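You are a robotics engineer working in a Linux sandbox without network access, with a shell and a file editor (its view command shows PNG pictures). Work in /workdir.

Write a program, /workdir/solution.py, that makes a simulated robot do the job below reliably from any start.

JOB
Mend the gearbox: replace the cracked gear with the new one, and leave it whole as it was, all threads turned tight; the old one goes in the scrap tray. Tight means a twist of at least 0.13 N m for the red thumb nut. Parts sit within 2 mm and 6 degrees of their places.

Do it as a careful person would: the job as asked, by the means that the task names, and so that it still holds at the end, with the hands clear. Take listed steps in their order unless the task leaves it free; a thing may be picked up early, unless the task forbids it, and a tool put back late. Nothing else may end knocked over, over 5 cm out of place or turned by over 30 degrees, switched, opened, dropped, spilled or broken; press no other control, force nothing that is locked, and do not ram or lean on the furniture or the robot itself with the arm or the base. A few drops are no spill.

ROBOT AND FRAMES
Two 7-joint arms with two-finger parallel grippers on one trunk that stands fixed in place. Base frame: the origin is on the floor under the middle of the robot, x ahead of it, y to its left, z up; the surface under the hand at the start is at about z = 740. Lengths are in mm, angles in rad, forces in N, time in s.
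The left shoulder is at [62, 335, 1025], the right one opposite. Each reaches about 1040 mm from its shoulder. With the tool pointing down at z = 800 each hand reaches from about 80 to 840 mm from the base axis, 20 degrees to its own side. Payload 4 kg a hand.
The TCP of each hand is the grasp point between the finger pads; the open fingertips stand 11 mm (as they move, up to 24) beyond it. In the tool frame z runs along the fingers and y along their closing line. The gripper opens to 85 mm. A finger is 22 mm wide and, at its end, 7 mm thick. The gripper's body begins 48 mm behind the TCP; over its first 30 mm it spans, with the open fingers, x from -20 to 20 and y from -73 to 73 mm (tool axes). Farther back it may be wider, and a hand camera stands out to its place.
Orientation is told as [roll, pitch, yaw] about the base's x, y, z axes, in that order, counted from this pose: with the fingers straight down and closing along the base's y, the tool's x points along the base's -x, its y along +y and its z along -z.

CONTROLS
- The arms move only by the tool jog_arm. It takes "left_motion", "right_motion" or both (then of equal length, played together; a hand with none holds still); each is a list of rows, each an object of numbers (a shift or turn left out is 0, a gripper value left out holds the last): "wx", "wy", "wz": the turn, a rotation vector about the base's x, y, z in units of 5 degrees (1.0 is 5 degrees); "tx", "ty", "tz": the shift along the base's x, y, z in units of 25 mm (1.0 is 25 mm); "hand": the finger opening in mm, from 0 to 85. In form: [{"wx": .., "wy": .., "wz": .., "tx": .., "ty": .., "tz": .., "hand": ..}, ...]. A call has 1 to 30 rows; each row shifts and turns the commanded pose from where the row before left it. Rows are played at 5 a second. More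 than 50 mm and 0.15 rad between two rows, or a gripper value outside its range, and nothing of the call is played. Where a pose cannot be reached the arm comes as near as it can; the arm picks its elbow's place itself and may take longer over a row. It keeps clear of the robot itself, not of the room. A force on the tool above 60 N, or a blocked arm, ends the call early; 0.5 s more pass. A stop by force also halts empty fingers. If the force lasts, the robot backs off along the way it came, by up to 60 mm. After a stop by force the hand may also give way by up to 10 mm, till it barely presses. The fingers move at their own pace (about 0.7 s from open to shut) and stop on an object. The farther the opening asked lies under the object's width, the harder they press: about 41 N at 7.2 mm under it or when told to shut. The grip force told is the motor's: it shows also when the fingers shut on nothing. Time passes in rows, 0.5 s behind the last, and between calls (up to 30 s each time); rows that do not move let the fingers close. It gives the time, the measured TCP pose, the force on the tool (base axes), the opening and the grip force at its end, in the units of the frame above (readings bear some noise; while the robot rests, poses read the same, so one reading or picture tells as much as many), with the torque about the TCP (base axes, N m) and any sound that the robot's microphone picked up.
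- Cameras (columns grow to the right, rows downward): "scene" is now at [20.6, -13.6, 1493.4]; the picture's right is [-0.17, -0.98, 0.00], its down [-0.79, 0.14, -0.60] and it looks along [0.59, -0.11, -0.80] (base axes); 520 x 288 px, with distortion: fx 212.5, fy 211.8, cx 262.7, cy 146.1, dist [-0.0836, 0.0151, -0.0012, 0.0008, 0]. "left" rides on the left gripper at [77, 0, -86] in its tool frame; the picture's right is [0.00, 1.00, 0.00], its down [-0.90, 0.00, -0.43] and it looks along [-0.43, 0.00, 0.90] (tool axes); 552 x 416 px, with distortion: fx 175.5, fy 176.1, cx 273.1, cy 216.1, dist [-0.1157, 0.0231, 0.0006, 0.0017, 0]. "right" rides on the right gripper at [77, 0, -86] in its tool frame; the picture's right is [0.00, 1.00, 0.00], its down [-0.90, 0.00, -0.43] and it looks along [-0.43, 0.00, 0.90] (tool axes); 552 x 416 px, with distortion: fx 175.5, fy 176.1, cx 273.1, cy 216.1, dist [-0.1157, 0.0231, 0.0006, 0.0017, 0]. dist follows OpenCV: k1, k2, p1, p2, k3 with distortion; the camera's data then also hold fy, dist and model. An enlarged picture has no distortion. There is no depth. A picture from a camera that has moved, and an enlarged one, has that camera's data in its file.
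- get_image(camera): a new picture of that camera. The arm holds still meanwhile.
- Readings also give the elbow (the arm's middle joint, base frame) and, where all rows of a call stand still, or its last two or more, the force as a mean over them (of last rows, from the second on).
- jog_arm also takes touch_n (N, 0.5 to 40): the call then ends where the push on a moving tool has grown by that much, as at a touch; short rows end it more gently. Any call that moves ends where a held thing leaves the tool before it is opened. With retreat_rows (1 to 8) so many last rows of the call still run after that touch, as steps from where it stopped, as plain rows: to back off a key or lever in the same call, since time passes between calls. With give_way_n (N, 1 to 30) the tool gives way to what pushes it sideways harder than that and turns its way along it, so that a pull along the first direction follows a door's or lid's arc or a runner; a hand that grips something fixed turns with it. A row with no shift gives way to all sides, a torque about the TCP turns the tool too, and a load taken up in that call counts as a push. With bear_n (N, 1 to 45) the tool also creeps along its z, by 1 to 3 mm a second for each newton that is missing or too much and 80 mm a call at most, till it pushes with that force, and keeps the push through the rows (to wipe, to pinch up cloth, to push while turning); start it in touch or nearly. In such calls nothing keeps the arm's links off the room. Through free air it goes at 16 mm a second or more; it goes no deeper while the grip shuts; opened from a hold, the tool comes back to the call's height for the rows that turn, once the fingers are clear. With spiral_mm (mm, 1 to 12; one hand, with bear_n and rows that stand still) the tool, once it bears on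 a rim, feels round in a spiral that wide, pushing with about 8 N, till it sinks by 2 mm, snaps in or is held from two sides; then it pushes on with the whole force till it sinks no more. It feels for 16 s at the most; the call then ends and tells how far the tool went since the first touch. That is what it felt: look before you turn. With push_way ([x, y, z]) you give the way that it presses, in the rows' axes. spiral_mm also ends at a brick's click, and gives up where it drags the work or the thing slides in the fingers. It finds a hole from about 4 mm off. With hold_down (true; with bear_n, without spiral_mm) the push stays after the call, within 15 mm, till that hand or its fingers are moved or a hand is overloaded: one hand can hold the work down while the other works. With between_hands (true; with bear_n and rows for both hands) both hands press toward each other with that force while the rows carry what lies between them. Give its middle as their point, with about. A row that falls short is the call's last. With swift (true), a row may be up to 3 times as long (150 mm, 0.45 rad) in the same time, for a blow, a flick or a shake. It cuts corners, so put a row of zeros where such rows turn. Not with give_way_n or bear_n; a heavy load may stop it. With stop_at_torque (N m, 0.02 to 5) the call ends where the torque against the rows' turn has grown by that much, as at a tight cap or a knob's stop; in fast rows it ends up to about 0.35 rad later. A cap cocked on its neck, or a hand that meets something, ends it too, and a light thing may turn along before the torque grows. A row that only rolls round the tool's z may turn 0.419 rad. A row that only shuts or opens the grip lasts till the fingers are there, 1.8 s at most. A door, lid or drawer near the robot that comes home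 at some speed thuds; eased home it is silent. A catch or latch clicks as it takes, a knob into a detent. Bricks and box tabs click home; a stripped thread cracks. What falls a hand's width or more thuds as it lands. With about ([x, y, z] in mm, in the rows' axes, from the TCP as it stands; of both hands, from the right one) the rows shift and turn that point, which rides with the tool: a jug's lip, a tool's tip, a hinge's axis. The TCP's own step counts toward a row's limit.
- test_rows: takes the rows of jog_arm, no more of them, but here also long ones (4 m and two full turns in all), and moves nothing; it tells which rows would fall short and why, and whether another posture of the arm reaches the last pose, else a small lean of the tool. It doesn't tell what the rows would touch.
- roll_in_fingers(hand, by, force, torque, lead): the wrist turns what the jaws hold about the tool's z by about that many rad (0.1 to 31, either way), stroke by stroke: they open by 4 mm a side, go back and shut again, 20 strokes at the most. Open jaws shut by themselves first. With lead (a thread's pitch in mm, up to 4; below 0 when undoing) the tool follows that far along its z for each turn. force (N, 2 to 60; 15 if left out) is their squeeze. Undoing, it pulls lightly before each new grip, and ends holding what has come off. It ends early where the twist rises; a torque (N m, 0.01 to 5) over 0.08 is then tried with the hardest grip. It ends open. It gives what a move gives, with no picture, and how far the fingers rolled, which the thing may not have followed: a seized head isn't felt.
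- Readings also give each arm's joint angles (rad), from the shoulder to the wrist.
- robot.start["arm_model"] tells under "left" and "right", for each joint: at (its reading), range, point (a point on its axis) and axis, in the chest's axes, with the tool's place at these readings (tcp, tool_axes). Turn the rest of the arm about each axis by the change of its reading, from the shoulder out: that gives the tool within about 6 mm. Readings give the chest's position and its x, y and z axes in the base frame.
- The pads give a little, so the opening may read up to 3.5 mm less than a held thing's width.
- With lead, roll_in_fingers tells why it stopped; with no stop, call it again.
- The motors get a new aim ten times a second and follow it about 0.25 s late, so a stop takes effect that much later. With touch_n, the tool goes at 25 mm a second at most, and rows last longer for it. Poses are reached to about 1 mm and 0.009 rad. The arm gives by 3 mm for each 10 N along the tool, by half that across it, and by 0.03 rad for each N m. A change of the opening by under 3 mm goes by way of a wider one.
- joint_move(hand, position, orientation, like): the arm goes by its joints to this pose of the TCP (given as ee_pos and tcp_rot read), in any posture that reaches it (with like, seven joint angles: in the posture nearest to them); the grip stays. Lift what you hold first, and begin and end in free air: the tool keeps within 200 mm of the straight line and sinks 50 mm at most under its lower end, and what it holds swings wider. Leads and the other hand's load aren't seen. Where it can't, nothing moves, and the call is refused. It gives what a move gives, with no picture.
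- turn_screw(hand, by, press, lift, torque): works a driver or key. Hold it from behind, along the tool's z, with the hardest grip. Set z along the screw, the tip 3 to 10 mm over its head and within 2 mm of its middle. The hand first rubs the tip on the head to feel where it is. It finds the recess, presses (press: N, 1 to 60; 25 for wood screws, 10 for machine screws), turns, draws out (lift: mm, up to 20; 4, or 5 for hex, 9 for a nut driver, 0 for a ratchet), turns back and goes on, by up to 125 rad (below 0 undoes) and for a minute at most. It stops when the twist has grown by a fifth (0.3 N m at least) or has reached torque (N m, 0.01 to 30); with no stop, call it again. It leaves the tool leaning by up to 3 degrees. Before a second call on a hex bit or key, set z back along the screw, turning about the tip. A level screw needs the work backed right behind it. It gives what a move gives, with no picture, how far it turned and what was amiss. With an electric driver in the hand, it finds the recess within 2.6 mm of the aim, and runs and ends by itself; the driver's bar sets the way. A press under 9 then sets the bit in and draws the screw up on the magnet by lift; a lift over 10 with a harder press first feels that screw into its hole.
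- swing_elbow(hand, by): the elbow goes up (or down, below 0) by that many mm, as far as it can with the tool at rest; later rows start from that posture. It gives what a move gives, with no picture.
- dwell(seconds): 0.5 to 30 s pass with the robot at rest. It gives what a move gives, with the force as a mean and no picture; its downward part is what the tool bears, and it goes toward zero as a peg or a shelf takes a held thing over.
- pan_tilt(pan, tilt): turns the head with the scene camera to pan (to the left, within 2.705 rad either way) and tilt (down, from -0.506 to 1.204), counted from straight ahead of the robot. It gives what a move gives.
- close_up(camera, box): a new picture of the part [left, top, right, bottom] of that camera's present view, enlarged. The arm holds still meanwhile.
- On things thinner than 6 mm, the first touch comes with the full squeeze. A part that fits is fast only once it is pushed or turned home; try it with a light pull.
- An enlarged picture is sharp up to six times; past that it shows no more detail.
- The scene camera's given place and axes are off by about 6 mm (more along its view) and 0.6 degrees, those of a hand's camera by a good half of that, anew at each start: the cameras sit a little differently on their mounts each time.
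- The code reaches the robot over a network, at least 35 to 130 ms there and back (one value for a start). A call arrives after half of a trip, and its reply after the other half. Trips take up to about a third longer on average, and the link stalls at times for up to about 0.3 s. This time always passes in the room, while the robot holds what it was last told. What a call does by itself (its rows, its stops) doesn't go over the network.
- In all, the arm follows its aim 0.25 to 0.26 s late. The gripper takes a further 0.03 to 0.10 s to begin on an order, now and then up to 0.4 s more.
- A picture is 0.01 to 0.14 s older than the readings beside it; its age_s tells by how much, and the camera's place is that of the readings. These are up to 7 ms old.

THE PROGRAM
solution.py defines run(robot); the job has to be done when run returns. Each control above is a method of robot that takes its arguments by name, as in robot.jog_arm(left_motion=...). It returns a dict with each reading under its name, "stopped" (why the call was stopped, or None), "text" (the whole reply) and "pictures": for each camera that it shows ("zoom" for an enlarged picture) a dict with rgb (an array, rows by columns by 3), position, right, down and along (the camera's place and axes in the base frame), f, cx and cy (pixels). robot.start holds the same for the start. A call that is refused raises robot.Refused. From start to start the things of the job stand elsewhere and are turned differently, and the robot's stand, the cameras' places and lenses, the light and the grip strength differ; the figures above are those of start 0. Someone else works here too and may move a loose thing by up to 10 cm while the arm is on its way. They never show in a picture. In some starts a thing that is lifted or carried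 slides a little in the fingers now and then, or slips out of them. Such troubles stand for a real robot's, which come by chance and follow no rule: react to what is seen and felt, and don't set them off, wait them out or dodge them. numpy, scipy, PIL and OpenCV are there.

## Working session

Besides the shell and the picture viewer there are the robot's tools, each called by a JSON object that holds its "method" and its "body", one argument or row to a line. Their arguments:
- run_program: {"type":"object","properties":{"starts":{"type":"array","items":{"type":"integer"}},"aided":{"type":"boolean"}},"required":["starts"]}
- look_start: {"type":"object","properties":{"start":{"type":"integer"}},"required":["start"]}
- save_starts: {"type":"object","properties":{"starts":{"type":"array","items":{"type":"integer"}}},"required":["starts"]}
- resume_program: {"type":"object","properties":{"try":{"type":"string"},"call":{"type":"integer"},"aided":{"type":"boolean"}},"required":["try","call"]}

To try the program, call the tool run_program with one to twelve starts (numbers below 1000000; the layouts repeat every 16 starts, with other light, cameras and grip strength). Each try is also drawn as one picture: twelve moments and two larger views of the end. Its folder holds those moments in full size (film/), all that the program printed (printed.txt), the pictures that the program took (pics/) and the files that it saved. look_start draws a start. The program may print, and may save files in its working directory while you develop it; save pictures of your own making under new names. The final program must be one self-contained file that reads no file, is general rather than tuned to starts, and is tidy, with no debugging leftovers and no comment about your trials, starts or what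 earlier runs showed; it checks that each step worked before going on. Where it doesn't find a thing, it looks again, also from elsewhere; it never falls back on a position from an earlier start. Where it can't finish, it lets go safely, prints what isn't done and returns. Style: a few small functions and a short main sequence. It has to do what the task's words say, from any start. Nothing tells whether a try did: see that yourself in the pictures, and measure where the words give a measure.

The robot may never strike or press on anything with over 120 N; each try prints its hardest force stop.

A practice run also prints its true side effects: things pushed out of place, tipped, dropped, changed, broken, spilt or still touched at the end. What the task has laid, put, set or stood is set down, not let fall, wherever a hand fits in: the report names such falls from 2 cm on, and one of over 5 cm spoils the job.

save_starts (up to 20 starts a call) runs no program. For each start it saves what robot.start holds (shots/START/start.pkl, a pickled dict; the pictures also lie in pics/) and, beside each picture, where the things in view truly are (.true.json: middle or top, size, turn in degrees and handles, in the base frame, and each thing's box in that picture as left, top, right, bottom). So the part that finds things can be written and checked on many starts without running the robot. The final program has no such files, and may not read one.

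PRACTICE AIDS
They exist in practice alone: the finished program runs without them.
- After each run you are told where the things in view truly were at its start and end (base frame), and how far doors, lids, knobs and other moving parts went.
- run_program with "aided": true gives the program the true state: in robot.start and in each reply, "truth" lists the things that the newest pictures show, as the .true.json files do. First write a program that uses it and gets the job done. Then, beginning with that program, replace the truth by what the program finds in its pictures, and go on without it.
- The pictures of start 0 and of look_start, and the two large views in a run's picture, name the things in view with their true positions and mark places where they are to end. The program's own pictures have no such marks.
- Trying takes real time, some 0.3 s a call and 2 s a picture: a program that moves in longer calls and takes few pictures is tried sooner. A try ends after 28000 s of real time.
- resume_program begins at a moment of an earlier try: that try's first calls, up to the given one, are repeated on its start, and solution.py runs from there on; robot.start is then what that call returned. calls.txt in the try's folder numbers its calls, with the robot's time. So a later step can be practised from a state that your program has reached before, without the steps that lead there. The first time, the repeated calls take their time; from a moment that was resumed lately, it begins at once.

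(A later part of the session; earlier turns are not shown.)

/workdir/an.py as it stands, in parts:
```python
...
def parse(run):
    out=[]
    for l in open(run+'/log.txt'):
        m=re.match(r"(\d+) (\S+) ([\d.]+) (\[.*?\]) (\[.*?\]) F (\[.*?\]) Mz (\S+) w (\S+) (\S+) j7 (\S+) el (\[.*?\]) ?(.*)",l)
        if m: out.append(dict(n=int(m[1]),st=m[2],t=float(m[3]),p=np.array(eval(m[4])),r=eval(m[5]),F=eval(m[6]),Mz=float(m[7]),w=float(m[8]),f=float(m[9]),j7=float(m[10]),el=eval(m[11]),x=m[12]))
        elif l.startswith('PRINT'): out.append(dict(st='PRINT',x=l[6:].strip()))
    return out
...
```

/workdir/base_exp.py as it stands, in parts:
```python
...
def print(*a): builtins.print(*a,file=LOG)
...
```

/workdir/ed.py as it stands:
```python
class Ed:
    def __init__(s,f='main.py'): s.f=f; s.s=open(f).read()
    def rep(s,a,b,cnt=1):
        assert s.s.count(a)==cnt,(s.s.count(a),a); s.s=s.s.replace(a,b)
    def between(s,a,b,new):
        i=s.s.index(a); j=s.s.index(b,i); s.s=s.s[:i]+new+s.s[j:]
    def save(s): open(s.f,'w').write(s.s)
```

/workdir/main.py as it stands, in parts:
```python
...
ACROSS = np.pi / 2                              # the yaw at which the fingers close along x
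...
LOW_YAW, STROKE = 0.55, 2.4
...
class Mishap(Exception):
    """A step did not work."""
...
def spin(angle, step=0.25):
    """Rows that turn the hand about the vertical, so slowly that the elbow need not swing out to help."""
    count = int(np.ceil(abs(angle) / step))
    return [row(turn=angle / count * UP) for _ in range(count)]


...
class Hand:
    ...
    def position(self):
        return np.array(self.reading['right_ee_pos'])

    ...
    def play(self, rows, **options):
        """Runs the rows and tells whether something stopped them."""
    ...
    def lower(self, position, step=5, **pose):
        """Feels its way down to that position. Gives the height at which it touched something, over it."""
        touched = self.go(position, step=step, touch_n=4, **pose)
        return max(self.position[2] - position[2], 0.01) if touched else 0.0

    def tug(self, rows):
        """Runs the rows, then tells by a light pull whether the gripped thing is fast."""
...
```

```bash
cd /workdir; cp main.py main_v8.py; cat > e9.py <<'E'
from ed import Ed
e=Ed()
e.rep("part.breadth / 2 - 4.5 if on_edge","part.breadth / 2 if on_edge")
e.rep('''            gap = hand.lower(tcp, step=3)
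            if gap < 2:
                nut.inverted = True
                raise Mishap('the thumb nut is upside down')
            if gap > 9:
                break
            hand.play(spin(-STROKE), bear_n=5)
            if hand.tug([]):
                hand.load = None
                return
''','''            if hand.lower(tcp, step=3) > 9:
                break
            hand.play(spin(-STROKE), bear_n=5)
            gap = hand.position[2] - tcp[2]
            if hand.tug([]):
                hand.load = None
                return
            if gap < 1.5:
                nut.inverted = True
                raise Mishap('the thumb nut is upside down')
''')
e.rep('''        for _, *pose in sorted(options, key=total)[:300:5]:
''','''        ranked = sorted(options, key=total)
        for _, *pose in (ranked[i * i] for i in range(50) if i * i < len(ranked)):
''')
e.rep('''"""Of the (cost, place, yaw, lean), the best that leaves the hand room and that the arm can reach."""''','''"""Of the (cost, place, yaw, lean), a good one that leaves the hand room and that the arm can reach."""''')
e.rep("+ 10 * abs(yaw - ACROSS)","+ 12 * abs(np.cos(yaw))")
e.save()
E
python3 e9.py; awk 'length>120' main.py; python3 -m pyflakes main.py; wc -l main.py; grep -h "start_thread [0-9]" runs/02[1-9]*/log.txt runs/030*/log.txt -H | awk '{z=$6+0} z>857.7 && z<860' | cut -c1-150; cat inj.py
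```

```text
932 main.py
runs/023_start11/log.txt:780 _att>put_on:thumb>screw_on>start_thread 1340.5 [433.3, -162.2, 857.8] [-0.003, -0.004, 0.55] F [-1.4, -0.6, 2.9] Mz 0.02 
runs/024_start11/log.txt:184 _flip>put_on:thumb>screw_on>start_thread 374.2 [434.4, -162.4, 858.1] [-0.001, -0.005, 0.555] F [-0.1, 1.3, 5.9] Mz 0.01 
runs/025_start57/log.txt:338 put_on:thumb>screw_on>start_thread 670.4 [484.0, -162.2, 859.8] [0.007, -0.004, 0.548] F [-1.5, -0.5, 6.4] Mz 0.02 w 18.8
runs/025_start57/log.txt:404 put_on:thumb>screw_on>start_thread 870.7 [483.4, 41.7, 858.8] [-0.002, -0.007, 0.553] F [0.2, -3.3, 4.5] Mz -0.01 w 17.9 
runs/025_start59/log.txt:390 put_on:thumb>screw_on>start_thread 809.7 [435.0, 42.7, 859.1] [0.007, -0.005, 0.55] F [-2.7, -0.3, 4.5] Mz 0.0 w 17.9 49.
runs/030_start3/log.txt:249 _flip>put_on:thumb>screw_on>start_thread 482.3 [484.8, -161.5, 858.5] [0.0, -0.004, 0.553] F [3.2, 1.7, -0.3] Mz 0.01 w 18
runs/030_start3/log.txt:567 _flip>put_on:thumb>screw_on>start_thread 1030.2 [485.2, -162.0, 859.9] [0.002, -0.005, 0.555] F [-0.7, 1.1, -0.1] Mz 0.01 
import sys,glob,re,numpy as np
from vis import load
def truth_of(f,name):
    d=load(f); T=d['truth'] or []
    T=T if isinstance(T,list) else T['things']
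    o=d['origin']; out=[]
    for t in T:
        if name.split()[-1 if name in('thumb nut','sleeve','bar') else 0] in t['name'] and 'centre' in t and 'lead' not in t['name']:
            c=np.array(t['centre'])-o; out.append([int(round(c[1])),int(round(-c[0])),int(round(c[2]))])
    return out
for run in sorted(sum([glob.glob('runs/'+a+'*') for a in sys.argv[1:]],[])):
    print('==',run[5:]); cur=None; line=[]; want=False
    def flush():
        if line:
            o=[]; 
            for x in line:
                if o and o[-1][0]==x: o[-1][1]+=1
                else: o.append([x,1])
            s=' '.join(x+('x%d'%n if n>1 else '') for x,n in o); print('  ',s[:int(__import__('os').environ.get('W',330))])
    for l in open(run+'/log.txt'):
        if l.startswith('INJECT'):
            flush(); cur=l[7:l.index('[')].strip(); line=[cur.split()[0].upper(),'@'+('rise' if 'rise' in l else 'fol' if 'follow' in l else 'low')]; want=2
        elif not cur: continue
        elif want==2 and re.match(r'\d+ \S+ [\d.]+ \[',l):
            line.append('#'+l.split()[0]+' '+l.split()[1].split(':')[0][5:]+' z%d'%(eval(re.search(r'\[.*?\]',l)[0])[2]-740)); want=1
        elif ' PIC ' in l and want:
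            t=truth_of(run+'/'+l.split()[2],cur)
            if t: line.append('TRUE'+str(t).replace(' ','')+'p'+l.split()[2][:3]); want=0
        elif l.startswith('PRINT'):
            x=l[6:].strip()
            for k,v in (('slipped','slip'),('missed','miss'),('not in sight','unseen'),('fresh','fresh'),('blocked','blocked'),('no way','noway'),('in the way','inway'),('Stopped','STOP'),('mended','DONE'),('go down','nodown'),('catch','nocatch'),('not in the tray','nottray'),('too near','RAKE')):
                if k in x and ('Stopped' not in x or v=='STOP'): line.append(v); break
            else:
                if not l.startswith('PRINT  '): line.append('"'+x+'"')
        elif '# close_in' in l and cur in l:
            if 'True, [' in l: line.append('seen'+('T' if l.strip().endswith('True)') or l.strip().endswith('True_)') else ''))
        elif '# peek' in l: line.append('peek'+('+' if 'True' in l else '-'))
        elif '# choose' in l and cur in l:
            v=re.findall(r'-?\d+\.\d+',l.replace('np.float64','')); line.append('c(%d,%d,%d y%s l%s%s)'%(float(v[0]),float(v[1]),float(v[2]),v[3],v[4],' CR'+v[5] if float(v[5]) else ''))
    flush()
python3.13: No module named pyflakes
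```

```bash
cd /workdir; grep -l "Refused\|Traceback" runs/0[12]*/log.txt; grep -h "Stopped" runs/02[1-6]*/log.txt | sort | uniq -c | sort -rn; python3 - <<'E'
import ast,re
src=open('main.py').read()
t=ast.parse(src)
names=[n.name for n in ast.walk(t) if isinstance(n,(ast.FunctionDef,ast.ClassDef))]
names+=[x.id for n in t.body if isinstance(n,ast.Assign) for tg in n.targets for x in ast.walk(tg) if isinstance(x,ast.Name)]
for n in names:
    if len(re.findall(r'\b'+n+r'\b',src))<2: print('unused',n)
print(sorted([(n.end_lineno-n.lineno+1,n.name) for n in ast.walk(t) if isinstance(n,ast.FunctionDef)])[-6:])
E
sed -n 56,104p main.py; sed -n 324,340p main.py; sed -n 708,750p main.py; sed -n 762,812p main.py
```

```text
      5 PRINT Stopped: the fingers missed the thumb nut. Not done:
      5 PRINT Stopped: the fingers missed the new gear. Not done:
      4 PRINT Stopped: the fingers missed the green gear. Not done:
      4 PRINT Stopped: the fingers missed the bar. Not done:
      2 PRINT Stopped: the thumb nut does not catch its thread. Not done:
      2 PRINT Stopped: the green gear is not in sight. Not done:
      2 PRINT Stopped: the fingers missed the sleeve. Not done:
      1 PRINT Stopped: the fingers missed the cracked gear. Not done:
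[(17, 'start_thread'), (18, 'close_in'), (18, 'run'), (18, 'slide_on'), (20, 'screw_on'), (22, 'grasp')]

class Mishap(Exception):
    """A step did not work."""


@dataclass(eq=False)
class Part:
    name: str
    colour: str
    length: float
    breadth: float
    rim: float                  # height of its outline as seen from above
    height: float
    width: float = 0.0          # between the fingers
    reach: float = 0.0          # height at which the fingertips end
    along: float = 0.0          # its seat, along the bar
    level: float = 0.0          # its seat, over the bench
    worn: bool = False
    seated: bool = True         # it is to be felt for on its seat first
    place: np.ndarray = None    # where it was last seen, put or lost
    angle: float = ACROSS       # of its length; of its bore if it is toppled
    toppled: bool = False       # it lies on its side
    inverted: bool = False      # it lies upside down

    @property
    def small(self):
        return self.length < 25

    @property
    def awry(self):
        return self.toppled or self.inverted

    @property
    def span(self):
        """Between the fingers now: what lies awry is held across its outline."""
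        return self.breadth - 1 if self.awry else self.width

    @property
    def opening(self):
        return self.span + 14

    @property
    def tipping(self):
        """The leans at which it is best taken and set down. They differ if it has to be tipped over."""
        if not self.awry:
            return 0.0, 0.0
        return (-0.42, 1.15) if self.small else (0.0 if self.toppled else -0.6, 1.4)




def tcp_for(part, place, yaw, lean=0.0):
    """Where the TCP is while the hand holds a part that rests at that place."""
    on_edge = lean > 1.3
    reach = part.breadth / 2 if on_edge else max(part.height - 18, 1.2) if part.awry else part.reach
    fingertip = place + (reach + 11 * abs(np.sin(lean))) * UP - 5 * np.sin(lean) * heading(yaw)
    return fingertip + FINGERTIP * attitude(yaw, lean).apply(UP)


def crowding(obstacles, part, place, yaw, lean=0.0):
    """A cost for how deeply the obstacles would reach into the hand as it opens round the part."""
    x, y, z = attitude(yaw, lean).apply(obstacles - tcp_for(part, place, yaw, lean), inverse=True).T[..., None]
    middle, half_x, half_y, front = HAND_BOXES.T
    depth = np.min([half_x - np.abs(x - middle), half_y + part.opening / 2 - np.abs(y), z - front], 0)
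    return 60 * depth.max(0, initial=0).sum()


    def choose(self, part, options):
        """Of the (cost, place, yaw, lean), a good one that leaves the hand room and that the arm can reach."""
        def total(option):
            cost, place, yaw, lean = option
            wrist = tcp_for(part, place, yaw, lean) + WRIST * attitude(yaw, lean).apply(UP)
            stretch = np.linalg.norm(wrist - SHOULDER)
            strain = 20 * max(FOLDED_ARM - stretch, 0) + abs(lean) * max(stretch - 600, 0) + 12 * abs(np.cos(yaw))
            return cost + strain + crowding(obstacles, part, place, yaw, lean)

        obstacles = self.obstacles(part)
        ranked = sorted(options, key=total)
        for _, *pose in (ranked[i * i] for i in range(50) if i * i < len(ranked)):
            if self.hand.can_go(self.way_in(part, *pose), *pose[1:]):
                return pose
        raise Mishap(f'the arm finds no way with the {part.name}')

    def grips(self, part, place):
        """The ways to hold the part there. One that is toppled is best taken from its side."""
        def cost(yaw, lean):
            skew = abs(np.sin(yaw - part.angle)) + abs(np.sin(2 * (yaw - part.angle)))
            inward = np.maximum(-lean * heading(yaw), 0) @ np.maximum(ROOMY - place, 0)
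            return 150 * skew * part.toppled + 200 * abs(lean - part.tipping[0]) + 2 * inward

        yaws = part.angle + np.arange(-2 * np.pi, 2 * np.pi, np.pi if part is self.bar else np.pi / 16)
        low, high = (3.1, 5.2) if part.inverted else (-0.05, 3.6)
        leans = np.arange(min(part.tipping[0], -0.48), 1.15, 0.06).round(2)
        return [(cost(yaw, lean), place, yaw, lean) for yaw in yaws if low < yaw < high for lean in leans]

    def free_spots(self, part):
        """Places on the mat with room for the part, at the least cost if near its seat and well clear of all else."""
        spots = self.origin + np.mgrid[-240:-89:10, -360:360:15, 0:1].reshape(3, -1).T
        spots = spots[np.hypot(*(spots - SHOULDER).T[:2]) > 345]
        edges = spots[:, None] + outline(part.length, part.breadth, self.yaw)
        others = [at_height(other.place, self.origin[2]) + scale * outline(other.length, other.breadth, other.angle)
                  for other in self.parts if other is not part or part.toppled for scale in (1, 0.67, 0.33)]
        wide, room = (tree.query(edges)[0].min(1) for tree in (self.taken, cKDTree(np.vstack(others))))
        costs = 0.3 * np.linalg.norm(spots - self.seat(part), axis=1) - np.minimum(wide, 100) - 4 * np.minimum(room, 32)
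        costs += part.awry * 2 * np.abs(spots[:, 1] + 20)   # there the arm can lean both ways
        obstacles, free = self.obstacles(part), np.flatnonzero(np.minimum(wide, room) > 15)
        return [(costs[i] + crowding(obstacles, part, spots[i], self.yaw), spots[i]) for i in free]

    # Handling
            self.rise()
            raise Mishap('the bar lay too near the deck')

    def grasp(self, part):
        """Grips the part on its seat or wherever it lies. Tells whether the grip is square."""
        hand, place, yaw, lean = self.hand, self.seat(part), self.yaw, 0.0
        if not part.seated:
            self.locate(part)
            if part is self.bar:
                self.rake(part)
            place, yaw, lean = self.choose(part, self.grips(part, part.place))
        above, near, tcp = self.way_in(part, place, yaw, lean)
        hand.grip(part.opening)
        if hand.go(above, yaw, lean, **({} if part.seated else {'touch_n': 6})) or hand.lower(near, yaw=yaw, lean=lean):
            raise Mishap(f'the way to the {part.name} is blocked')
        short = hand.lower(tcp, yaw=yaw, lean=lean)
        hand.settle(tcp + (short > 1) * (short + 1.5) * (near - tcp) / (near - tcp)[2], yaw, lean)
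        hand.grip(0)
        if not hand.holds(part):
            part.seated, part.inverted = False, part in self.gears and not (part.seated or part.awry)
            raise Mishap(f'the fingers missed the {part.name}')
        if part.seated and part in self.nuts:
            self.unscrew(part)
        hand.load, self.tilt = part, part.tipping[1] if part.awry and lean < part.tipping[0] + 0.1 else lean
        return short <= 1 and (part.seated or not (lean or part.awry or place[2] > self.origin[2] + 1))

    def take(self, part):
        if not self.grasp(part):
            raise Mishap(f'the {part.name} needs a fresh grip')

    def set_down(self, part, place, yaw, lean):
        hand, tcp = self.hand, tcp_for(part, place, yaw, lean)
        self.carry(part, tcp, yaw, lean)
        if hand.lower(tcp + 12 * UP, yaw=yaw, lean=lean) or hand.lower(tcp - 6 * UP, 3, yaw=yaw, lean=lean) > 12:
            self.taken = cKDTree(np.vstack([self.taken.data, place]))
            raise Mishap(f'something is in the way of the {part.name}')
        hand.grip(part.opening)
        part.place, part.angle, part.seated = place, yaw, False
        self.rise()

    def park(self, part):
        """Sets the held part down on a free spot; one that lay awry it tips over, if the grip allows."""
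        if abs(self.hand.lean) > 0.1:
            self.rise()
        yaws = np.arange(0.6, 3, 0.3) if self.tilt or part.awry else [self.hand.yaw]
        yaws = [self.yaw] if part is self.bar else yaws
        options = [(cost, spot, yaw, self.tilt) for cost, spot in self.free_spots(part) for yaw in yaws]
        self.set_down(part, *self.choose(part, options))
        part.inverted &= self.tilt < 1

    def slide_on(self, part):
```

```bash
cd /workdir; cp main.py main_v9.py; cp main.py solution.py; python3 -c "import solution"
```

```text
(no output)
```

{"method": "run_program", "body": {
  "starts": [60,61,62,63,64,65,66,67,68,69,70,71]
}}

```text
start 60: the program ran to its end; ended at 1062 s after 486 calls; force stops 0; side effects: none; picture: runs/031_start60/film.png
truly, at the start (base frame, mm): white gear middle [584.0, -26.0, 799.0], turned -90.0 degrees; new gear middle [491.0, -319.0, 749.0], turned -99.0 degrees; green gear middle [584.0, -102.0, 808.0], turned -90.0 degrees; bridge bar middle [584.0, -60.0, 826.0], turned -90.0 degrees; red thumb nut middle [584.0, 42.0, 836.0], turned -90.0 degrees; red thumb nut middle [584.0, -162.0, 836.0], turned -90.0 degrees; cracked gear middle [584.0, -64.0, 794.0], turned -90.0 degrees; scrap tray top [442.0, -113.0, 744.0], turned 30.0 degrees; motor pinion middle [584.0, 12.0, 781.0], turned to 0.0 degrees (shut 0.0, open 360.0); scrap tray middle [442.0, -113.0, 754.0], turned 30.0 degrees; black plug middle [550.0, 367.0, 745.0], turned -90.0 degrees; black lead middle [441.0, 412.0, 743.0]
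truly, at the end (base frame, mm): white gear middle [584.0, -26.0, 799.0], turned -88.0 degrees; new gear middle [584.0, -64.0, 794.0], turned -89.0 degrees; green gear middle [584.0, -102.0, 808.0], turned -64.0 degrees; bridge bar middle [584.0, -59.0, 826.0], turned -90.0 degrees; red thumb nut middle [584.0, 42.0, 836.0], turned -92.0 degrees; red thumb nut middle [584.0, -162.0, 836.0], turned -59.0 degrees; cracked gear middle [442.0, -113.0, 753.0], turned -89.0 degrees; scrap tray top [442.0, -113.0, 744.0], turned 30.0 degrees; scrap tray middle [442.0, -113.0, 754.0], turned 30.0 degrees; motor pinion middle [584.0, 12.0, 781.0], turned to -1.1 degrees (shut 0.0, open 360.0); black lead middle [441.0, 412.0, 743.0]; black plug middle [550.0, 457.0, 745.0], turned -90.0 degrees; blue lead middle [442.0, 572.0, 743.0]; black plug middle [550.0, 367.0, 745.0], turned -90.0 degrees; blue plug middle [550.0, 527.0, 745.0], turned -90.0 degrees
truly, parts that move: motor pinion turns from 0 (shut) to 360 (open) degrees: 0 at the start, -1.1 to 0 on the way, -1.1 at the end
the thumb nut does not catch its thread
The gearbox is mended and the cracked gear lies in the scrap tray.

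start 61: the program ran to its end; ended at 1008 s after 474 calls; force stops 0; side effects: none; picture: runs/031_start61/film.png
truly, at the start (base frame, mm): white gear middle [484.0, -26.0, 799.0], turned -90.0 degrees; new gear middle [324.0, -199.0, 749.0], turned 99.0 degrees; green gear middle [484.0, -102.0, 808.0], turned -90.0 degrees; bridge bar middle [484.0, -60.0, 826.0], turned -90.0 degrees; red thumb nut middle [484.0, 42.0, 836.0], turned -90.0 degrees; red thumb nut middle [484.0, -162.0, 836.0], turned -90.0 degrees; cracked gear middle [484.0, -64.0, 794.0], turned -90.0 degrees; scrap tray top [509.0, -295.0, 744.0], turned -94.0 degrees; motor pinion middle [484.0, 12.0, 781.0], turned to 0.0 degrees (shut 0.0, open 360.0); scrap tray middle [509.0, -295.0, 754.0], turned -94.0 degrees; gearbox leaflet middle [745.0, -84.0, 873.0], turned -74.0 degrees; black plug middle [450.0, 367.0, 745.0], turned -90.0 degrees
truly, at the end (base frame, mm): white gear middle [484.0, -26.0, 799.0], turned -91.0 degrees; new gear middle [484.0, -64.0, 794.0], turned 92.0 degrees; green gear middle [484.0, -102.0, 808.0], turned -90.0 degrees; bridge bar middle [484.0, -59.0, 826.0], turned -90.0 degrees; red thumb nut middle [484.0, 42.0, 836.0], turned -56.0 degrees; red thumb nut middle [484.0, -162.0, 836.0], turned -52.0 degrees; cracked gear middle [508.0, -294.0, 753.0], turned -89.0 degrees; scrap tray top [509.0, -295.0, 744.0], turned -94.0 degrees; motor pinion middle [484.0, 12.0, 781.0], turned to 0.0 degrees (shut 0.0, open 360.0); black lead middle [341.0, 412.0, 743.0]; black plug middle [450.0, 457.0, 745.0], turned -90.0 degrees; black plug middle [450.0, 367.0, 745.0], turned -90.0 degrees; gearbox leaflet middle [745.0,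 -84.0, 873.0], turned -74.0 degrees; scrap tray middle [509.0, -295.0, 754.0], turned -94.0 degrees; blue plug middle [450.0, 527.0, 745.0], turned -90.0 degrees; motor stand middle [599.0, 447.0, 806.0], turned -90.0 degrees
truly, parts that move: motor pinion turns from 0 (shut) to 360 (open) degrees: 0 at the start, 0 to 0 on the way, 0 at the end
the fingers missed the new gear
the new gear needs a fresh grip
The gearbox is mended and the cracked gear lies in the scrap tray.

start 62: the program ran to its end; ended at 991 s after 438 calls; force stops 0; side effects: none; picture: runs/031_start62/film.png
truly, at the start (base frame, mm): white gear middle [434.0, -26.0, 799.0], turned -90.0 degrees; new gear middle [313.0, -371.0, 749.0], turned -142.0 degrees; green gear middle [434.0, -102.0, 808.0], turned -90.0 degrees; bridge bar middle [434.0, -60.0, 826.0], turned -90.0 degrees; red thumb nut middle [434.0, 42.0, 836.0], turned -90.0 degrees; red thumb nut middle [434.0, -162.0, 836.0], turned -90.0 degrees; cracked gear middle [434.0, -64.0, 794.0], turned -90.0 degrees; scrap tray top [336.0, -154.0, 744.0], turned -99.0 degrees; motor pinion middle [434.0, 12.0, 781.0], turned to 0.0 degrees (shut 0.0, open 360.0); gearbox leaflet middle [710.0, -76.0, 873.0], turned -76.0 degrees; black plug middle [400.0, 367.0, 745.0], turned -90.0 degrees; scrap tray middle [336.0, -154.0, 754.0], turned -99.0 degrees
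truly, at the end (base frame, mm): white gear middle [434.0, -26.0, 799.0], turned -90.0 degrees; new gear middle [434.0, -64.0, 794.0], turned -132.0 degrees; green gear middle [434.0, -102.0, 808.0], turned -86.0 degrees; bridge bar middle [434.0, -60.0, 826.0], turned -90.0 degrees; red thumb nut middle [434.0, 42.0, 836.0], turned -47.0 degrees; red thumb nut middle [434.0, -162.0, 836.0], turned -53.0 degrees; cracked gear middle [336.0, -154.0, 753.0], turned -91.0 degrees; scrap tray top [336.0, -154.0, 744.0], turned -99.0 degrees; motor pinion middle [434.0, 12.0, 781.0], turned to 0.0 degrees (shut 0.0, open 360.0); scrap tray middle [336.0, -154.0, 754.0], turned -99.0 degrees; gearbox leaflet middle [710.0, -76.0, 873.0], turned -76.0 degrees; black plug middle [400.0, 457.0, 745.0], turned -90.0 degrees; black plug middle [400.0, 367.0, 745.0], turned -90.0 degrees; motor stand middle [549.0, 447.0, 806.0], turned -90.0 degrees; black lead middle [291.0, 412.0, 743.0]; blue plug middle [400.0, 527.0, 745.0], turned -90.0 degrees
truly, parts that move: motor pinion turns from 0 (shut) to 360 (open) degrees: 0 at the start, 0 to 0 on the way, 0 at the end
The gearbox is mended and the cracked gear lies in the scrap tray.

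start 63: the program ran to its end; ended at 948 s after 418 calls; force stops 0; side effects: none; picture: runs/031_start63/film.png
truly, at the start (base frame, mm): white gear middle [484.0, -26.0, 799.0], turned -90.0 degrees; new gear middle [323.0, -130.0, 749.0], turned 141.0 degrees; green gear middle [484.0, -103.0, 808.0], turned -90.0 degrees; bridge bar middle [484.0, -60.0, 826.0], turned -90.0 degrees; red thumb nut middle [484.0, 42.0, 836.0], turned -90.0 degrees; red thumb nut middle [484.0, -162.0, 836.0], turned -90.0 degrees; cracked gear middle [484.0, -64.0, 794.0], turned -90.0 degrees; scrap tray top [509.0, -295.0, 744.0], turned -94.0 degrees; gearbox leaflet middle [694.0, 21.0, 873.0], turned -106.0 degrees; motor pinion middle [484.0, 12.0, 781.0], turned to 0.0 degrees (shut 0.0, open 360.0); scrap tray middle [509.0, -295.0, 754.0], turned -94.0 degrees; black plug middle [450.0, 367.0, 745.0], turned -90.0 degrees
truly, at the end (base frame, mm): white gear middle [484.0, -26.0, 800.0], turned -97.0 degrees; new gear middle [484.0, -64.0, 794.0], turned 137.0 degrees; green gear middle [484.0, -102.0, 808.0], turned -85.0 degrees; bridge bar middle [484.0, -60.0, 826.0], turned -90.0 degrees; red thumb nut middle [484.0, 42.0, 836.0], turned -48.0 degrees; red thumb nut middle [484.0, -162.0, 836.0], turned -45.0 degrees; cracked gear middle [509.0, -296.0, 753.0], turned -90.0 degrees; scrap tray top [509.0, -295.0, 744.0], turned -94.0 degrees; gearbox leaflet middle [694.0, 21.0, 873.0], turned -106.0 degrees; black lead middle [342.0, 412.0, 743.0]; black plug middle [450.0, 457.0, 745.0], turned -90.0 degrees; black plug middle [450.0, 367.0, 745.0], turned -90.0 degrees; scrap tray middle [509.0, -295.0, 754.0], turned -94.0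 degrees; blue plug middle [450.0, 527.0, 745.0], turned -90.0 degrees; motor stand middle [599.0, 447.0, 806.0], turned -90.0 degrees; blue lead middle [342.0, 572.0, 743.0]
truly, parts that move: motor pinion turns from 0 (shut) to 360 (open) degrees: 0 at the start, 0 to 12 on the way, 12 at the end
The gearbox is mended and the cracked gear lies in the scrap tray.

start 64: the program ran to its end; ended at 982 s after 428 calls; force stops 0; side effects: none; picture: runs/031_start64/film.png
truly, at the start (base frame, mm): white gear middle [584.0, -26.0, 799.0], turned -90.0 degrees; new gear middle [476.0, -207.0, 749.0], turned 113.0 degrees; green gear middle [584.0, -102.0, 808.0], turned -90.0 degrees; bridge bar middle [584.0, -60.0, 826.0], turned -90.0 degrees; red thumb nut middle [584.0, 42.0, 836.0], turned -90.0 degrees; red thumb nut middle [584.0, -162.0, 836.0], turned -90.0 degrees; cracked gear middle [584.0, -64.0, 794.0], turned -90.0 degrees; scrap tray top [609.0, -295.0, 744.0], turned -94.0 degrees; motor pinion middle [584.0, 12.0, 781.0], turned to 0.0 degrees (shut 0.0, open 360.0); scrap tray middle [609.0, -295.0, 754.0], turned -94.0 degrees
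truly, at the end (base frame, mm): white gear middle [584.0, -26.0, 800.0], turned -93.0 degrees; new gear middle [584.0, -64.0, 794.0], turned 108.0 degrees; green gear middle [584.0, -102.0, 808.0], turned -86.0 degrees; bridge bar middle [584.0, -60.0, 826.0], turned -90.0 degrees; red thumb nut middle [584.0, 42.0, 836.0], turned -35.0 degrees; red thumb nut middle [584.0, -162.0, 836.0], turned -61.0 degrees; cracked gear middle [609.0, -295.0, 753.0], turned -90.0 degrees; scrap tray top [609.0, -295.0, 744.0], turned -94.0 degrees; motor pinion middle [584.0, 12.0, 781.0], turned to 4.0 degrees (shut 0.0, open 360.0); black lead middle [441.0, 412.0, 743.0]; blue lead middle [442.0, 572.0, 743.0]; black plug middle [550.0, 457.0, 745.0], turned -90.0 degrees; black plug middle [550.0, 367.0, 745.0], turned -90.0 degrees; scrap tray middle [609.0, -295.0, 754.0], turned -94.0 degrees; blue plug middle [550.0, 527.0, 745.0], turned -90.0 degrees
truly, parts that move: motor pinion turns from 0 (shut) to 360 (open) degrees: 0 at the start, 0 to 4 on the way, 4 at the end
The gearbox is mended and the cracked gear lies in the scrap tray.

start 65: the program ran to its end; ended at 975 s after 443 calls; force stops 0; side effects: none; picture: runs/031_start65/film.png
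truly, at the start (base frame, mm): white gear middle [484.0, -76.0, 799.0], turned -90.0 degrees; new gear middle [351.0, -194.0, 749.0], turned 71.0 degrees; green gear middle [484.0, -152.0, 808.0], turned -90.0 degrees; bridge bar middle [484.0, -110.0, 826.0], turned -90.0 degrees; red thumb nut middle [484.0, -8.0, 836.0], turned -90.0 degrees; red thumb nut middle [484.0, -212.0, 836.0], turned -90.0 degrees; cracked gear middle [484.0, -114.0, 794.0], turned -90.0 degrees; scrap tray top [433.0, -376.0, 744.0], turned -65.0 degrees; motor pinion middle [484.0, -38.0, 781.0], turned to 0.0 degrees (shut 0.0, open 360.0); gearbox leaflet middle [724.0, -53.0, 873.0], turned -70.0 degrees; scrap tray middle [433.0, -376.0, 754.0], turned -65.0 degrees
truly, at the end (base frame, mm): white gear middle [484.0, -76.0, 799.0], turned -84.0 degrees; new gear middle [484.0, -114.0, 794.0], turned 74.0 degrees; green gear middle [484.0, -152.0, 808.0], turned -84.0 degrees; bridge bar middle [483.0, -110.0, 826.0], turned -90.0 degrees; red thumb nut middle [484.0, -8.0, 836.0], turned -51.0 degrees; red thumb nut middle [484.0, -212.0, 836.0], turned -63.0 degrees; cracked gear middle [433.0, -375.0, 753.0], turned -90.0 degrees; scrap tray top [433.0, -376.0, 744.0], turned -65.0 degrees; motor pinion middle [484.0, -38.0, 781.0], turned to -8.7 degrees (shut 0.0, open 360.0); gearbox leaflet middle [724.0, -53.0, 873.0], turned -70.0 degrees; black plug middle [450.0, 407.0, 745.0], turned -90.0 degrees; black lead middle [341.0, 362.0, 743.0]; blue plug middle [450.0, 477.0, 745.0], turned -90.0 degrees; blue lead middle [342.0, 522.0, 743.0]; black plug middle [450.0, 317.0, 745.0], turned -90.0 degrees; motor stand middle [599.0, 397.0, 806.0], turned -90.0 degrees
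truly, parts that move: motor pinion turns from 0 (shut) to 360 (open) degrees: 0 at the start, -8.7 to 0 on the way, -8.7 at the end
The gearbox is mended and the cracked gear lies in the scrap tray.

start 66: the program ran to its end; ended at 958 s after 429 calls; force stops 0; side effects: none; picture: runs/031_start66/film.png
truly, at the start (base frame, mm): white gear middle [484.0, -26.0, 799.0], turned -90.0 degrees; new gear middle [363.0, -300.0, 749.0], turned 60.0 degrees; green gear middle [484.0, -103.0, 808.0], turned -90.0 degrees; bridge bar middle [484.0, -60.0, 826.0], turned -90.0 degrees; red thumb nut middle [484.0, 42.0, 836.0], turned -90.0 degrees; red thumb nut middle [484.0, -162.0, 836.0], turned -90.0 degrees; cracked gear middle [484.0, -64.0, 794.0], turned -90.0 degrees; scrap tray top [509.0, -295.0, 744.0], turned -94.0 degrees; motor pinion middle [484.0, 12.0, 781.0], turned to 0.0 degrees (shut 0.0, open 360.0); gearbox leaflet middle [638.0, 68.0, 873.0], turned -89.0 degrees; scrap tray middle [509.0, -295.0, 754.0], turned -94.0 degrees; black plug middle [450.0, 367.0, 745.0], turned -90.0 degrees
truly, at the end (base frame, mm): white gear middle [484.0, -26.0, 799.0], turned -80.0 degrees; new gear middle [484.0, -64.0, 794.0], turned 55.0 degrees; green gear middle [484.0, -102.0, 808.0], turned -85.0 degrees; bridge bar middle [484.0, -60.0, 826.0], turned -90.0 degrees; red thumb nut middle [484.0, 42.0, 836.0], turned -38.0 degrees; red thumb nut middle [484.0, -162.0, 836.0], turned -62.0 degrees; cracked gear middle [509.0, -295.0, 753.0], turned -90.0 degrees; scrap tray top [509.0, -295.0, 744.0], turned -94.0 degrees; motor pinion middle [484.0, 12.0, 781.0], turned to -18.2 degrees (shut 0.0, open 360.0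); gearbox leaflet middle [638.0, 68.0, 873.0], turned -89.0 degrees; black lead middle [342.0, 412.0, 743.0]; black plug middle [450.0, 457.0, 745.0], turned -90.0 degrees; black plug middle [450.0, 367.0, 745.0], turned -90.0 degrees; scrap tray middle [509.0, -295.0, 754.0], turned -94.0 degrees; blue plug middle [450.0, 527.0, 745.0], turned -90.0 degrees; motor stand middle [599.0, 447.0, 806.0], turned -90.0 degrees
truly, parts that move: motor pinion turns from 0 (shut) to 360 (open) degrees: 0 at the start, -18.2 to 0 on the way, -18.2 at the end
The gearbox is mended and the cracked gear lies in the scrap tray.

start 67: the program ran to its end; ended at 1028 s after 501 calls; force stops 0; side effects: none; picture: runs/031_start67/film.png
truly, at the start (base frame, mm): white gear middle [484.0, -26.0, 799.0], turned -90.0 degrees; new gear middle [408.0, -56.0, 749.0], turned -11.0 degrees; green gear middle [484.0, -103.0, 808.0], turned -90.0 degrees; bridge bar middle [484.0, -60.0, 826.0], turned -90.0 degrees; red thumb nut middle [484.0, 42.0, 836.0], turned -90.0 degrees; red thumb nut middle [484.0, -162.0, 836.0], turned -90.0 degrees; cracked gear middle [484.0, -64.0, 794.0], turned -90.0 degrees; scrap tray top [323.0, -337.0, 744.0], turned -56.0 degrees; motor pinion middle [484.0, 12.0, 781.0], turned to 0.0 degrees (shut 0.0, open 360.0); scrap tray middle [323.0, -337.0, 754.0], turned -56.0 degrees; gearbox leaflet middle [765.0, -173.0, 873.0], turned -87.0 degrees
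truly, at the end (base frame, mm): white gear middle [484.0, -26.0, 800.0], turned -87.0 degrees; new gear middle [484.0, -64.0, 794.0], turned -39.0 degrees; green gear middle [484.0, -103.0, 808.0], turned -84.0 degrees; bridge bar middle [484.0, -60.0, 826.0], turned -90.0 degrees; red thumb nut middle [484.0, 42.0, 836.0], turned -42.0 degrees; red thumb nut middle [484.0, -162.0, 836.0], turned 40.0 degrees; cracked gear middle [322.0, -337.0, 753.0], turned -90.0 degrees; scrap tray top [323.0, -337.0, 744.0], turned -56.0 degrees; motor pinion middle [484.0, 12.0, 781.0], turned to -2.3 degrees (shut 0.0, open 360.0); black lead middle [342.0, 412.0, 743.0]; black plug middle [450.0, 457.0, 745.0], turned -90.0 degrees; black plug middle [450.0, 367.0, 745.0], turned -90.0 degrees; blue plug middle [450.0, 527.0, 745.0], turned -90.0 degrees; motor stand middle [599.0, 447.0, 806.0], turned -90.0 degrees; blue lead middle [342.0, 572.0, 743.0]; gearbox leaflet middle [765.0, -173.0, 873.0], turned -87.0 degrees
truly, parts that move: motor pinion turns from 0 (shut) to 360 (open) degrees: 0 at the start, -2.3 to 0 on the way, -2.3 at the end
the bar slipped out of the fingers
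the fingers missed the bar
the thumb nut slipped out of the fingers
the fingers missed the thumb nut
The gearbox is mended and the cracked gear lies in the scrap tray.

start 68: the program ran to its end; ended at 1034 s after 475 calls; force stops 0; side effects: none; picture: runs/031_start68/film.png
truly, at the start (base frame, mm): white gear middle [484.0, -76.0, 799.0], turned -90.0 degrees; new gear middle [285.0, -353.0, 749.0], turned -80.0 degrees; green gear middle [484.0, -153.0, 808.0], turned -90.0 degrees; bridge bar middle [484.0, -110.0, 826.0], turned -90.0 degrees; red thumb nut middle [484.0, -8.0, 836.0], turned -90.0 degrees; red thumb nut middle [484.0, -212.0, 836.0], turned -90.0 degrees; cracked gear middle [484.0, -114.0, 794.0], turned -90.0 degrees; scrap tray top [359.0, -188.0, 744.0], turned -53.0 degrees; gearbox leaflet middle [665.0, -182.0, 873.0], turned -88.0 degrees; motor pinion middle [484.0, -38.0, 781.0], turned to 0.0 degrees (shut 0.0, open 360.0); scrap tray middle [359.0, -188.0, 754.0], turned -53.0 degrees; black plug middle [450.0, 317.0, 745.0], turned -90.0 degrees
truly, at the end (base frame, mm): white gear middle [484.0, -76.0, 800.0], turned -88.0 degrees; new gear middle [484.0, -114.0, 794.0], turned -24.0 degrees; green gear middle [484.0, -152.0, 808.0], turned -91.0 degrees; bridge bar middle [484.0, -111.0, 826.0], turned -90.0 degrees; red thumb nut middle [484.0, -8.0, 836.0], turned -14.0 degrees; red thumb nut middle [484.0, -212.0, 836.0], turned -62.0 degrees; cracked gear middle [358.0, -188.0, 753.0], turned -90.0 degrees; scrap tray top [359.0, -188.0, 744.0], turned -53.0 degrees; motor pinion middle [484.0, -38.0, 781.0], turned to -1.4 degrees (shut 0.0, open 360.0); scrap tray middle [359.0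, -188.0, 754.0], turned -53.0 degrees; gearbox leaflet middle [665.0, -182.0, 873.0], turned -88.0 degrees; black plug middle [450.0, 407.0, 745.0], turned -90.0 degrees; black lead middle [342.0, 362.0, 743.0]; blue plug middle [450.0, 477.0, 745.0], turned -90.0 degrees; blue lead middle [342.0, 522.0, 743.0]; black plug middle [450.0, 317.0, 745.0], turned -90.0 degrees
truly, parts that move: motor pinion turns from 0 (shut) to 360 (open) degrees: 0 at the start, -1.4 to 0 on the way, -1.4 at the end
the new gear needs a fresh grip
the fingers missed the thumb nut
The gearbox is mended and the cracked gear lies in the scrap tray.

start 69: the program ran to its end; ended at 1012 s after 445 calls; force stops 0; side effects: none; picture: runs/031_start69/film.png
truly, at the start (base frame, mm): white gear middle [584.0, -26.0, 799.0], turned -90.0 degrees; new gear middle [460.0, -314.0, 749.0], turned 75.0 degrees; green gear middle [584.0, -102.0, 808.0], turned -90.0 degrees; bridge bar middle [584.0, -60.0, 826.0], turned -90.0 degrees; red thumb nut middle [584.0, 42.0, 836.0], turned -90.0 degrees; red thumb nut middle [584.0, -162.0, 836.0], turned -90.0 degrees; cracked gear middle [584.0, -64.0, 794.0], turned -90.0 degrees; scrap tray top [584.0, -267.0, 744.0], turned -165.0 degrees; motor pinion middle [584.0, 12.0, 781.0], turned to 0.0 degrees (shut 0.0, open 360.0); black plug middle [550.0, 367.0, 745.0], turned -90.0 degrees; scrap tray middle [584.0, -267.0, 754.0], turned -165.0 degrees; black lead middle [441.0, 412.0, 743.0]
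truly, at the end (base frame, mm): white gear middle [584.0, -26.0, 799.0], turned -91.0 degrees; new gear middle [584.0, -64.0, 794.0], turned 78.0 degrees; green gear middle [584.0, -102.0, 808.0], turned -85.0 degrees; bridge bar middle [584.0, -59.0, 826.0], turned -90.0 degrees; red thumb nut middle [584.0, 42.0, 836.0], turned -45.0 degrees; red thumb nut middle [584.0, -162.0, 836.0], turned -64.0 degrees; cracked gear middle [585.0, -268.0, 753.0], turned -90.0 degrees; scrap tray top [584.0, -267.0, 744.0], turned -165.0 degrees; motor pinion middle [584.0, 12.0, 781.0], turned to 0.0 degrees (shut 0.0, open 360.0); black lead middle [441.0, 412.0, 743.0]; scrap tray middle [584.0, -267.0, 754.0], turned -165.0 degrees; blue lead middle [442.0, 572.0, 743.0]; black plug middle [550.0, 457.0, 745.0], turned -90.0 degrees; black plug middle [550.0, 367.0, 745.0], turned -90.0 degrees; blue plug middle [550.0, 527.0, 745.0], turned -90.0 degrees
truly, parts that move: motor pinion turns from 0 (shut) to 360 (open) degrees: 0 at the start, 0 to 0 on the way, 0 at the end
The gearbox is mended and the cracked gear lies in the scrap tray.

start 70: the program ran to its end; ended at 1016 s after 460 calls; force stops 0; side effects: none; picture: runs/031_start70/film.png
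truly, at the start (base frame, mm): white gear middle [534.0, -26.0, 799.0], turned -90.0 degrees; new gear middle [506.0, -279.0, 749.0], turned 77.0 degrees; green gear middle [534.0, -102.0, 808.0], turned -90.0 degrees; bridge bar middle [534.0, -60.0, 826.0], turned -90.0 degrees; red thumb nut middle [534.0, 42.0, 836.0], turned -90.0 degrees; red thumb nut middle [534.0, -162.0, 836.0], turned -90.0 degrees; cracked gear middle [534.0, -64.0, 794.0], turned -90.0 degrees; scrap tray top [385.0, -234.0, 744.0], turned -7.0 degrees; scrap tray middle [385.0, -234.0, 754.0], turned -7.0 degrees; motor pinion middle [534.0, 12.0, 781.0], turned to 0.0 degrees (shut 0.0, open 360.0); black plug middle [500.0, 367.0, 745.0], turned -90.0 degrees; gearbox leaflet middle [842.0, -128.0, 873.0], turned -90.0 degrees; black lead middle [391.0, 412.0, 743.0]
truly, at the end (base frame, mm): white gear middle [534.0, -26.0, 799.0], turned -85.0 degrees; new gear middle [534.0, -64.0, 794.0], turned 75.0 degrees; green gear middle [534.0, -102.0, 808.0], turned -86.0 degrees; bridge bar middle [534.0, -59.0, 826.0], turned -90.0 degrees; red thumb nut middle [534.0, 42.0, 836.0], turned -51.0 degrees; red thumb nut middle [534.0, -162.0, 836.0], turned -59.0 degrees; cracked gear middle [385.0, -233.0, 753.0], turned -89.0 degrees; scrap tray top [385.0, -234.0, 744.0], turned -7.0 degrees; motor pinion middle [534.0, 12.0, 781.0], turned to -6.9 degrees (shut 0.0, open 360.0); scrap tray middle [385.0, -234.0, 754.0], turned -7.0 degrees; black lead middle [391.0, 412.0, 743.0]; black plug middle [500.0, 457.0, 745.0], turned -90.0 degrees; black plug middle [500.0, 367.0, 745.0], turned -90.0 degrees; blue plug middle [500.0, 527.0, 745.0], turned -90.0 degrees; blue lead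 middle [392.0, 572.0, 743.0]; motor stand middle [649.0, 447.0, 806.0], turned -90.0 degrees
truly, parts that move: motor pinion turns from 0 (shut) to 360 (open) degrees: 0 at the start, -6.9 to 0 on the way, -6.9 at the end
the fingers missed the thumb nut
The gearbox is mended and the cracked gear lies in the scrap tray.

start 71: the program ran to its end; ended at 983 s after 435 calls; force stops 0; side effects: none; picture: runs/031_start71/film.png
truly, at the start (base frame, mm): white gear middle [484.0, -26.0, 799.0], turned -90.0 degrees; new gear middle [442.0, -345.0, 749.0], turned -67.0 degrees; green gear middle [484.0, -102.0, 808.0], turned -90.0 degrees; bridge bar middle [484.0, -60.0, 826.0], turned -90.0 degrees; red thumb nut middle [484.0, 42.0, 836.0], turned -90.0 degrees; red thumb nut middle [484.0, -162.0, 836.0], turned -90.0 degrees; cracked gear middle [484.0, -64.0, 794.0], turned -90.0 degrees; scrap tray top [379.0, -123.0, 744.0], turned -160.0 degrees; motor pinion middle [484.0, 12.0, 781.0], turned to 0.0 degrees (shut 0.0, open 360.0); scrap tray middle [379.0, -123.0, 754.0], turned -160.0 degrees; gearbox leaflet middle [702.0, 42.0, 873.0], turned -91.0 degrees
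truly, at the end (base frame, mm): white gear middle [484.0, -26.0, 799.0], turned -92.0 degrees; new gear middle [484.0, -64.0, 794.0], turned -73.0 degrees; green gear middle [484.0, -103.0, 808.0], turned -86.0 degrees; bridge bar middle [484.0, -59.0, 826.0], turned -90.0 degrees; red thumb nut middle [484.0, 42.0, 836.0], turned -46.0 degrees; red thumb nut middle [484.0, -162.0, 836.0], turned -122.0 degrees; cracked gear middle [380.0, -122.0, 753.0], turned -89.0 degrees; scrap tray top [379.0, -123.0, 744.0], turned -160.0 degrees; motor pinion middle [484.0, 12.0, 781.0], turned to 0.8 degrees (shut 0.0, open 360.0); scrap tray middle [379.0, -123.0, 754.0], turned -160.0 degrees; gearbox leaflet middle [702.0, 42.0, 873.0], turned -91.0 degrees; black lead middle [341.0, 412.0, 743.0]; black plug middle [450.0, 457.0, 745.0], turned -90.0 degrees; black plug middle [450.0, 367.0, 745.0], turned -90.0 degrees; blue plug middle [450.0, 527.0, 745.0], turned -90.0 degrees; motor stand middle [599.0, 447.0, 806.0], turned -90.0 degrees
truly, parts that move: motor pinion turns from 0 (shut) to 360 (open) degrees: 0 at the start, 0 to 0.8 on the way, 0.8 at the end
The gearbox is mended and the cracked gear lies in the scrap tray.
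```

```bash
cd /workdir && cmp main.py solution.py && echo same && ls runs | grep 031 && wc -l solution.py && ls runs/031_start67 && cat runs/031_start67/printed.txt && cat runs/031_start60/printed.txt
```

```text
same
031_start60
031_start61
031_start62
031_start63
031_start64
031_start65
031_start66
031_start67
031_start68
031_start69
031_start70
031_start71
932 solution.py
calls.txt
film
film.png
pics
printed.txt
solution.py
the bar slipped out of the fingers
the fingers missed the bar
the thumb nut slipped out of the fingers
the fingers missed the thumb nut
The gearbox is mended and the cracked gear lies in the scrap tray.
the thumb nut does not catch its thread
The gearbox is mended and the cracked gear lies in the scrap tray.
```

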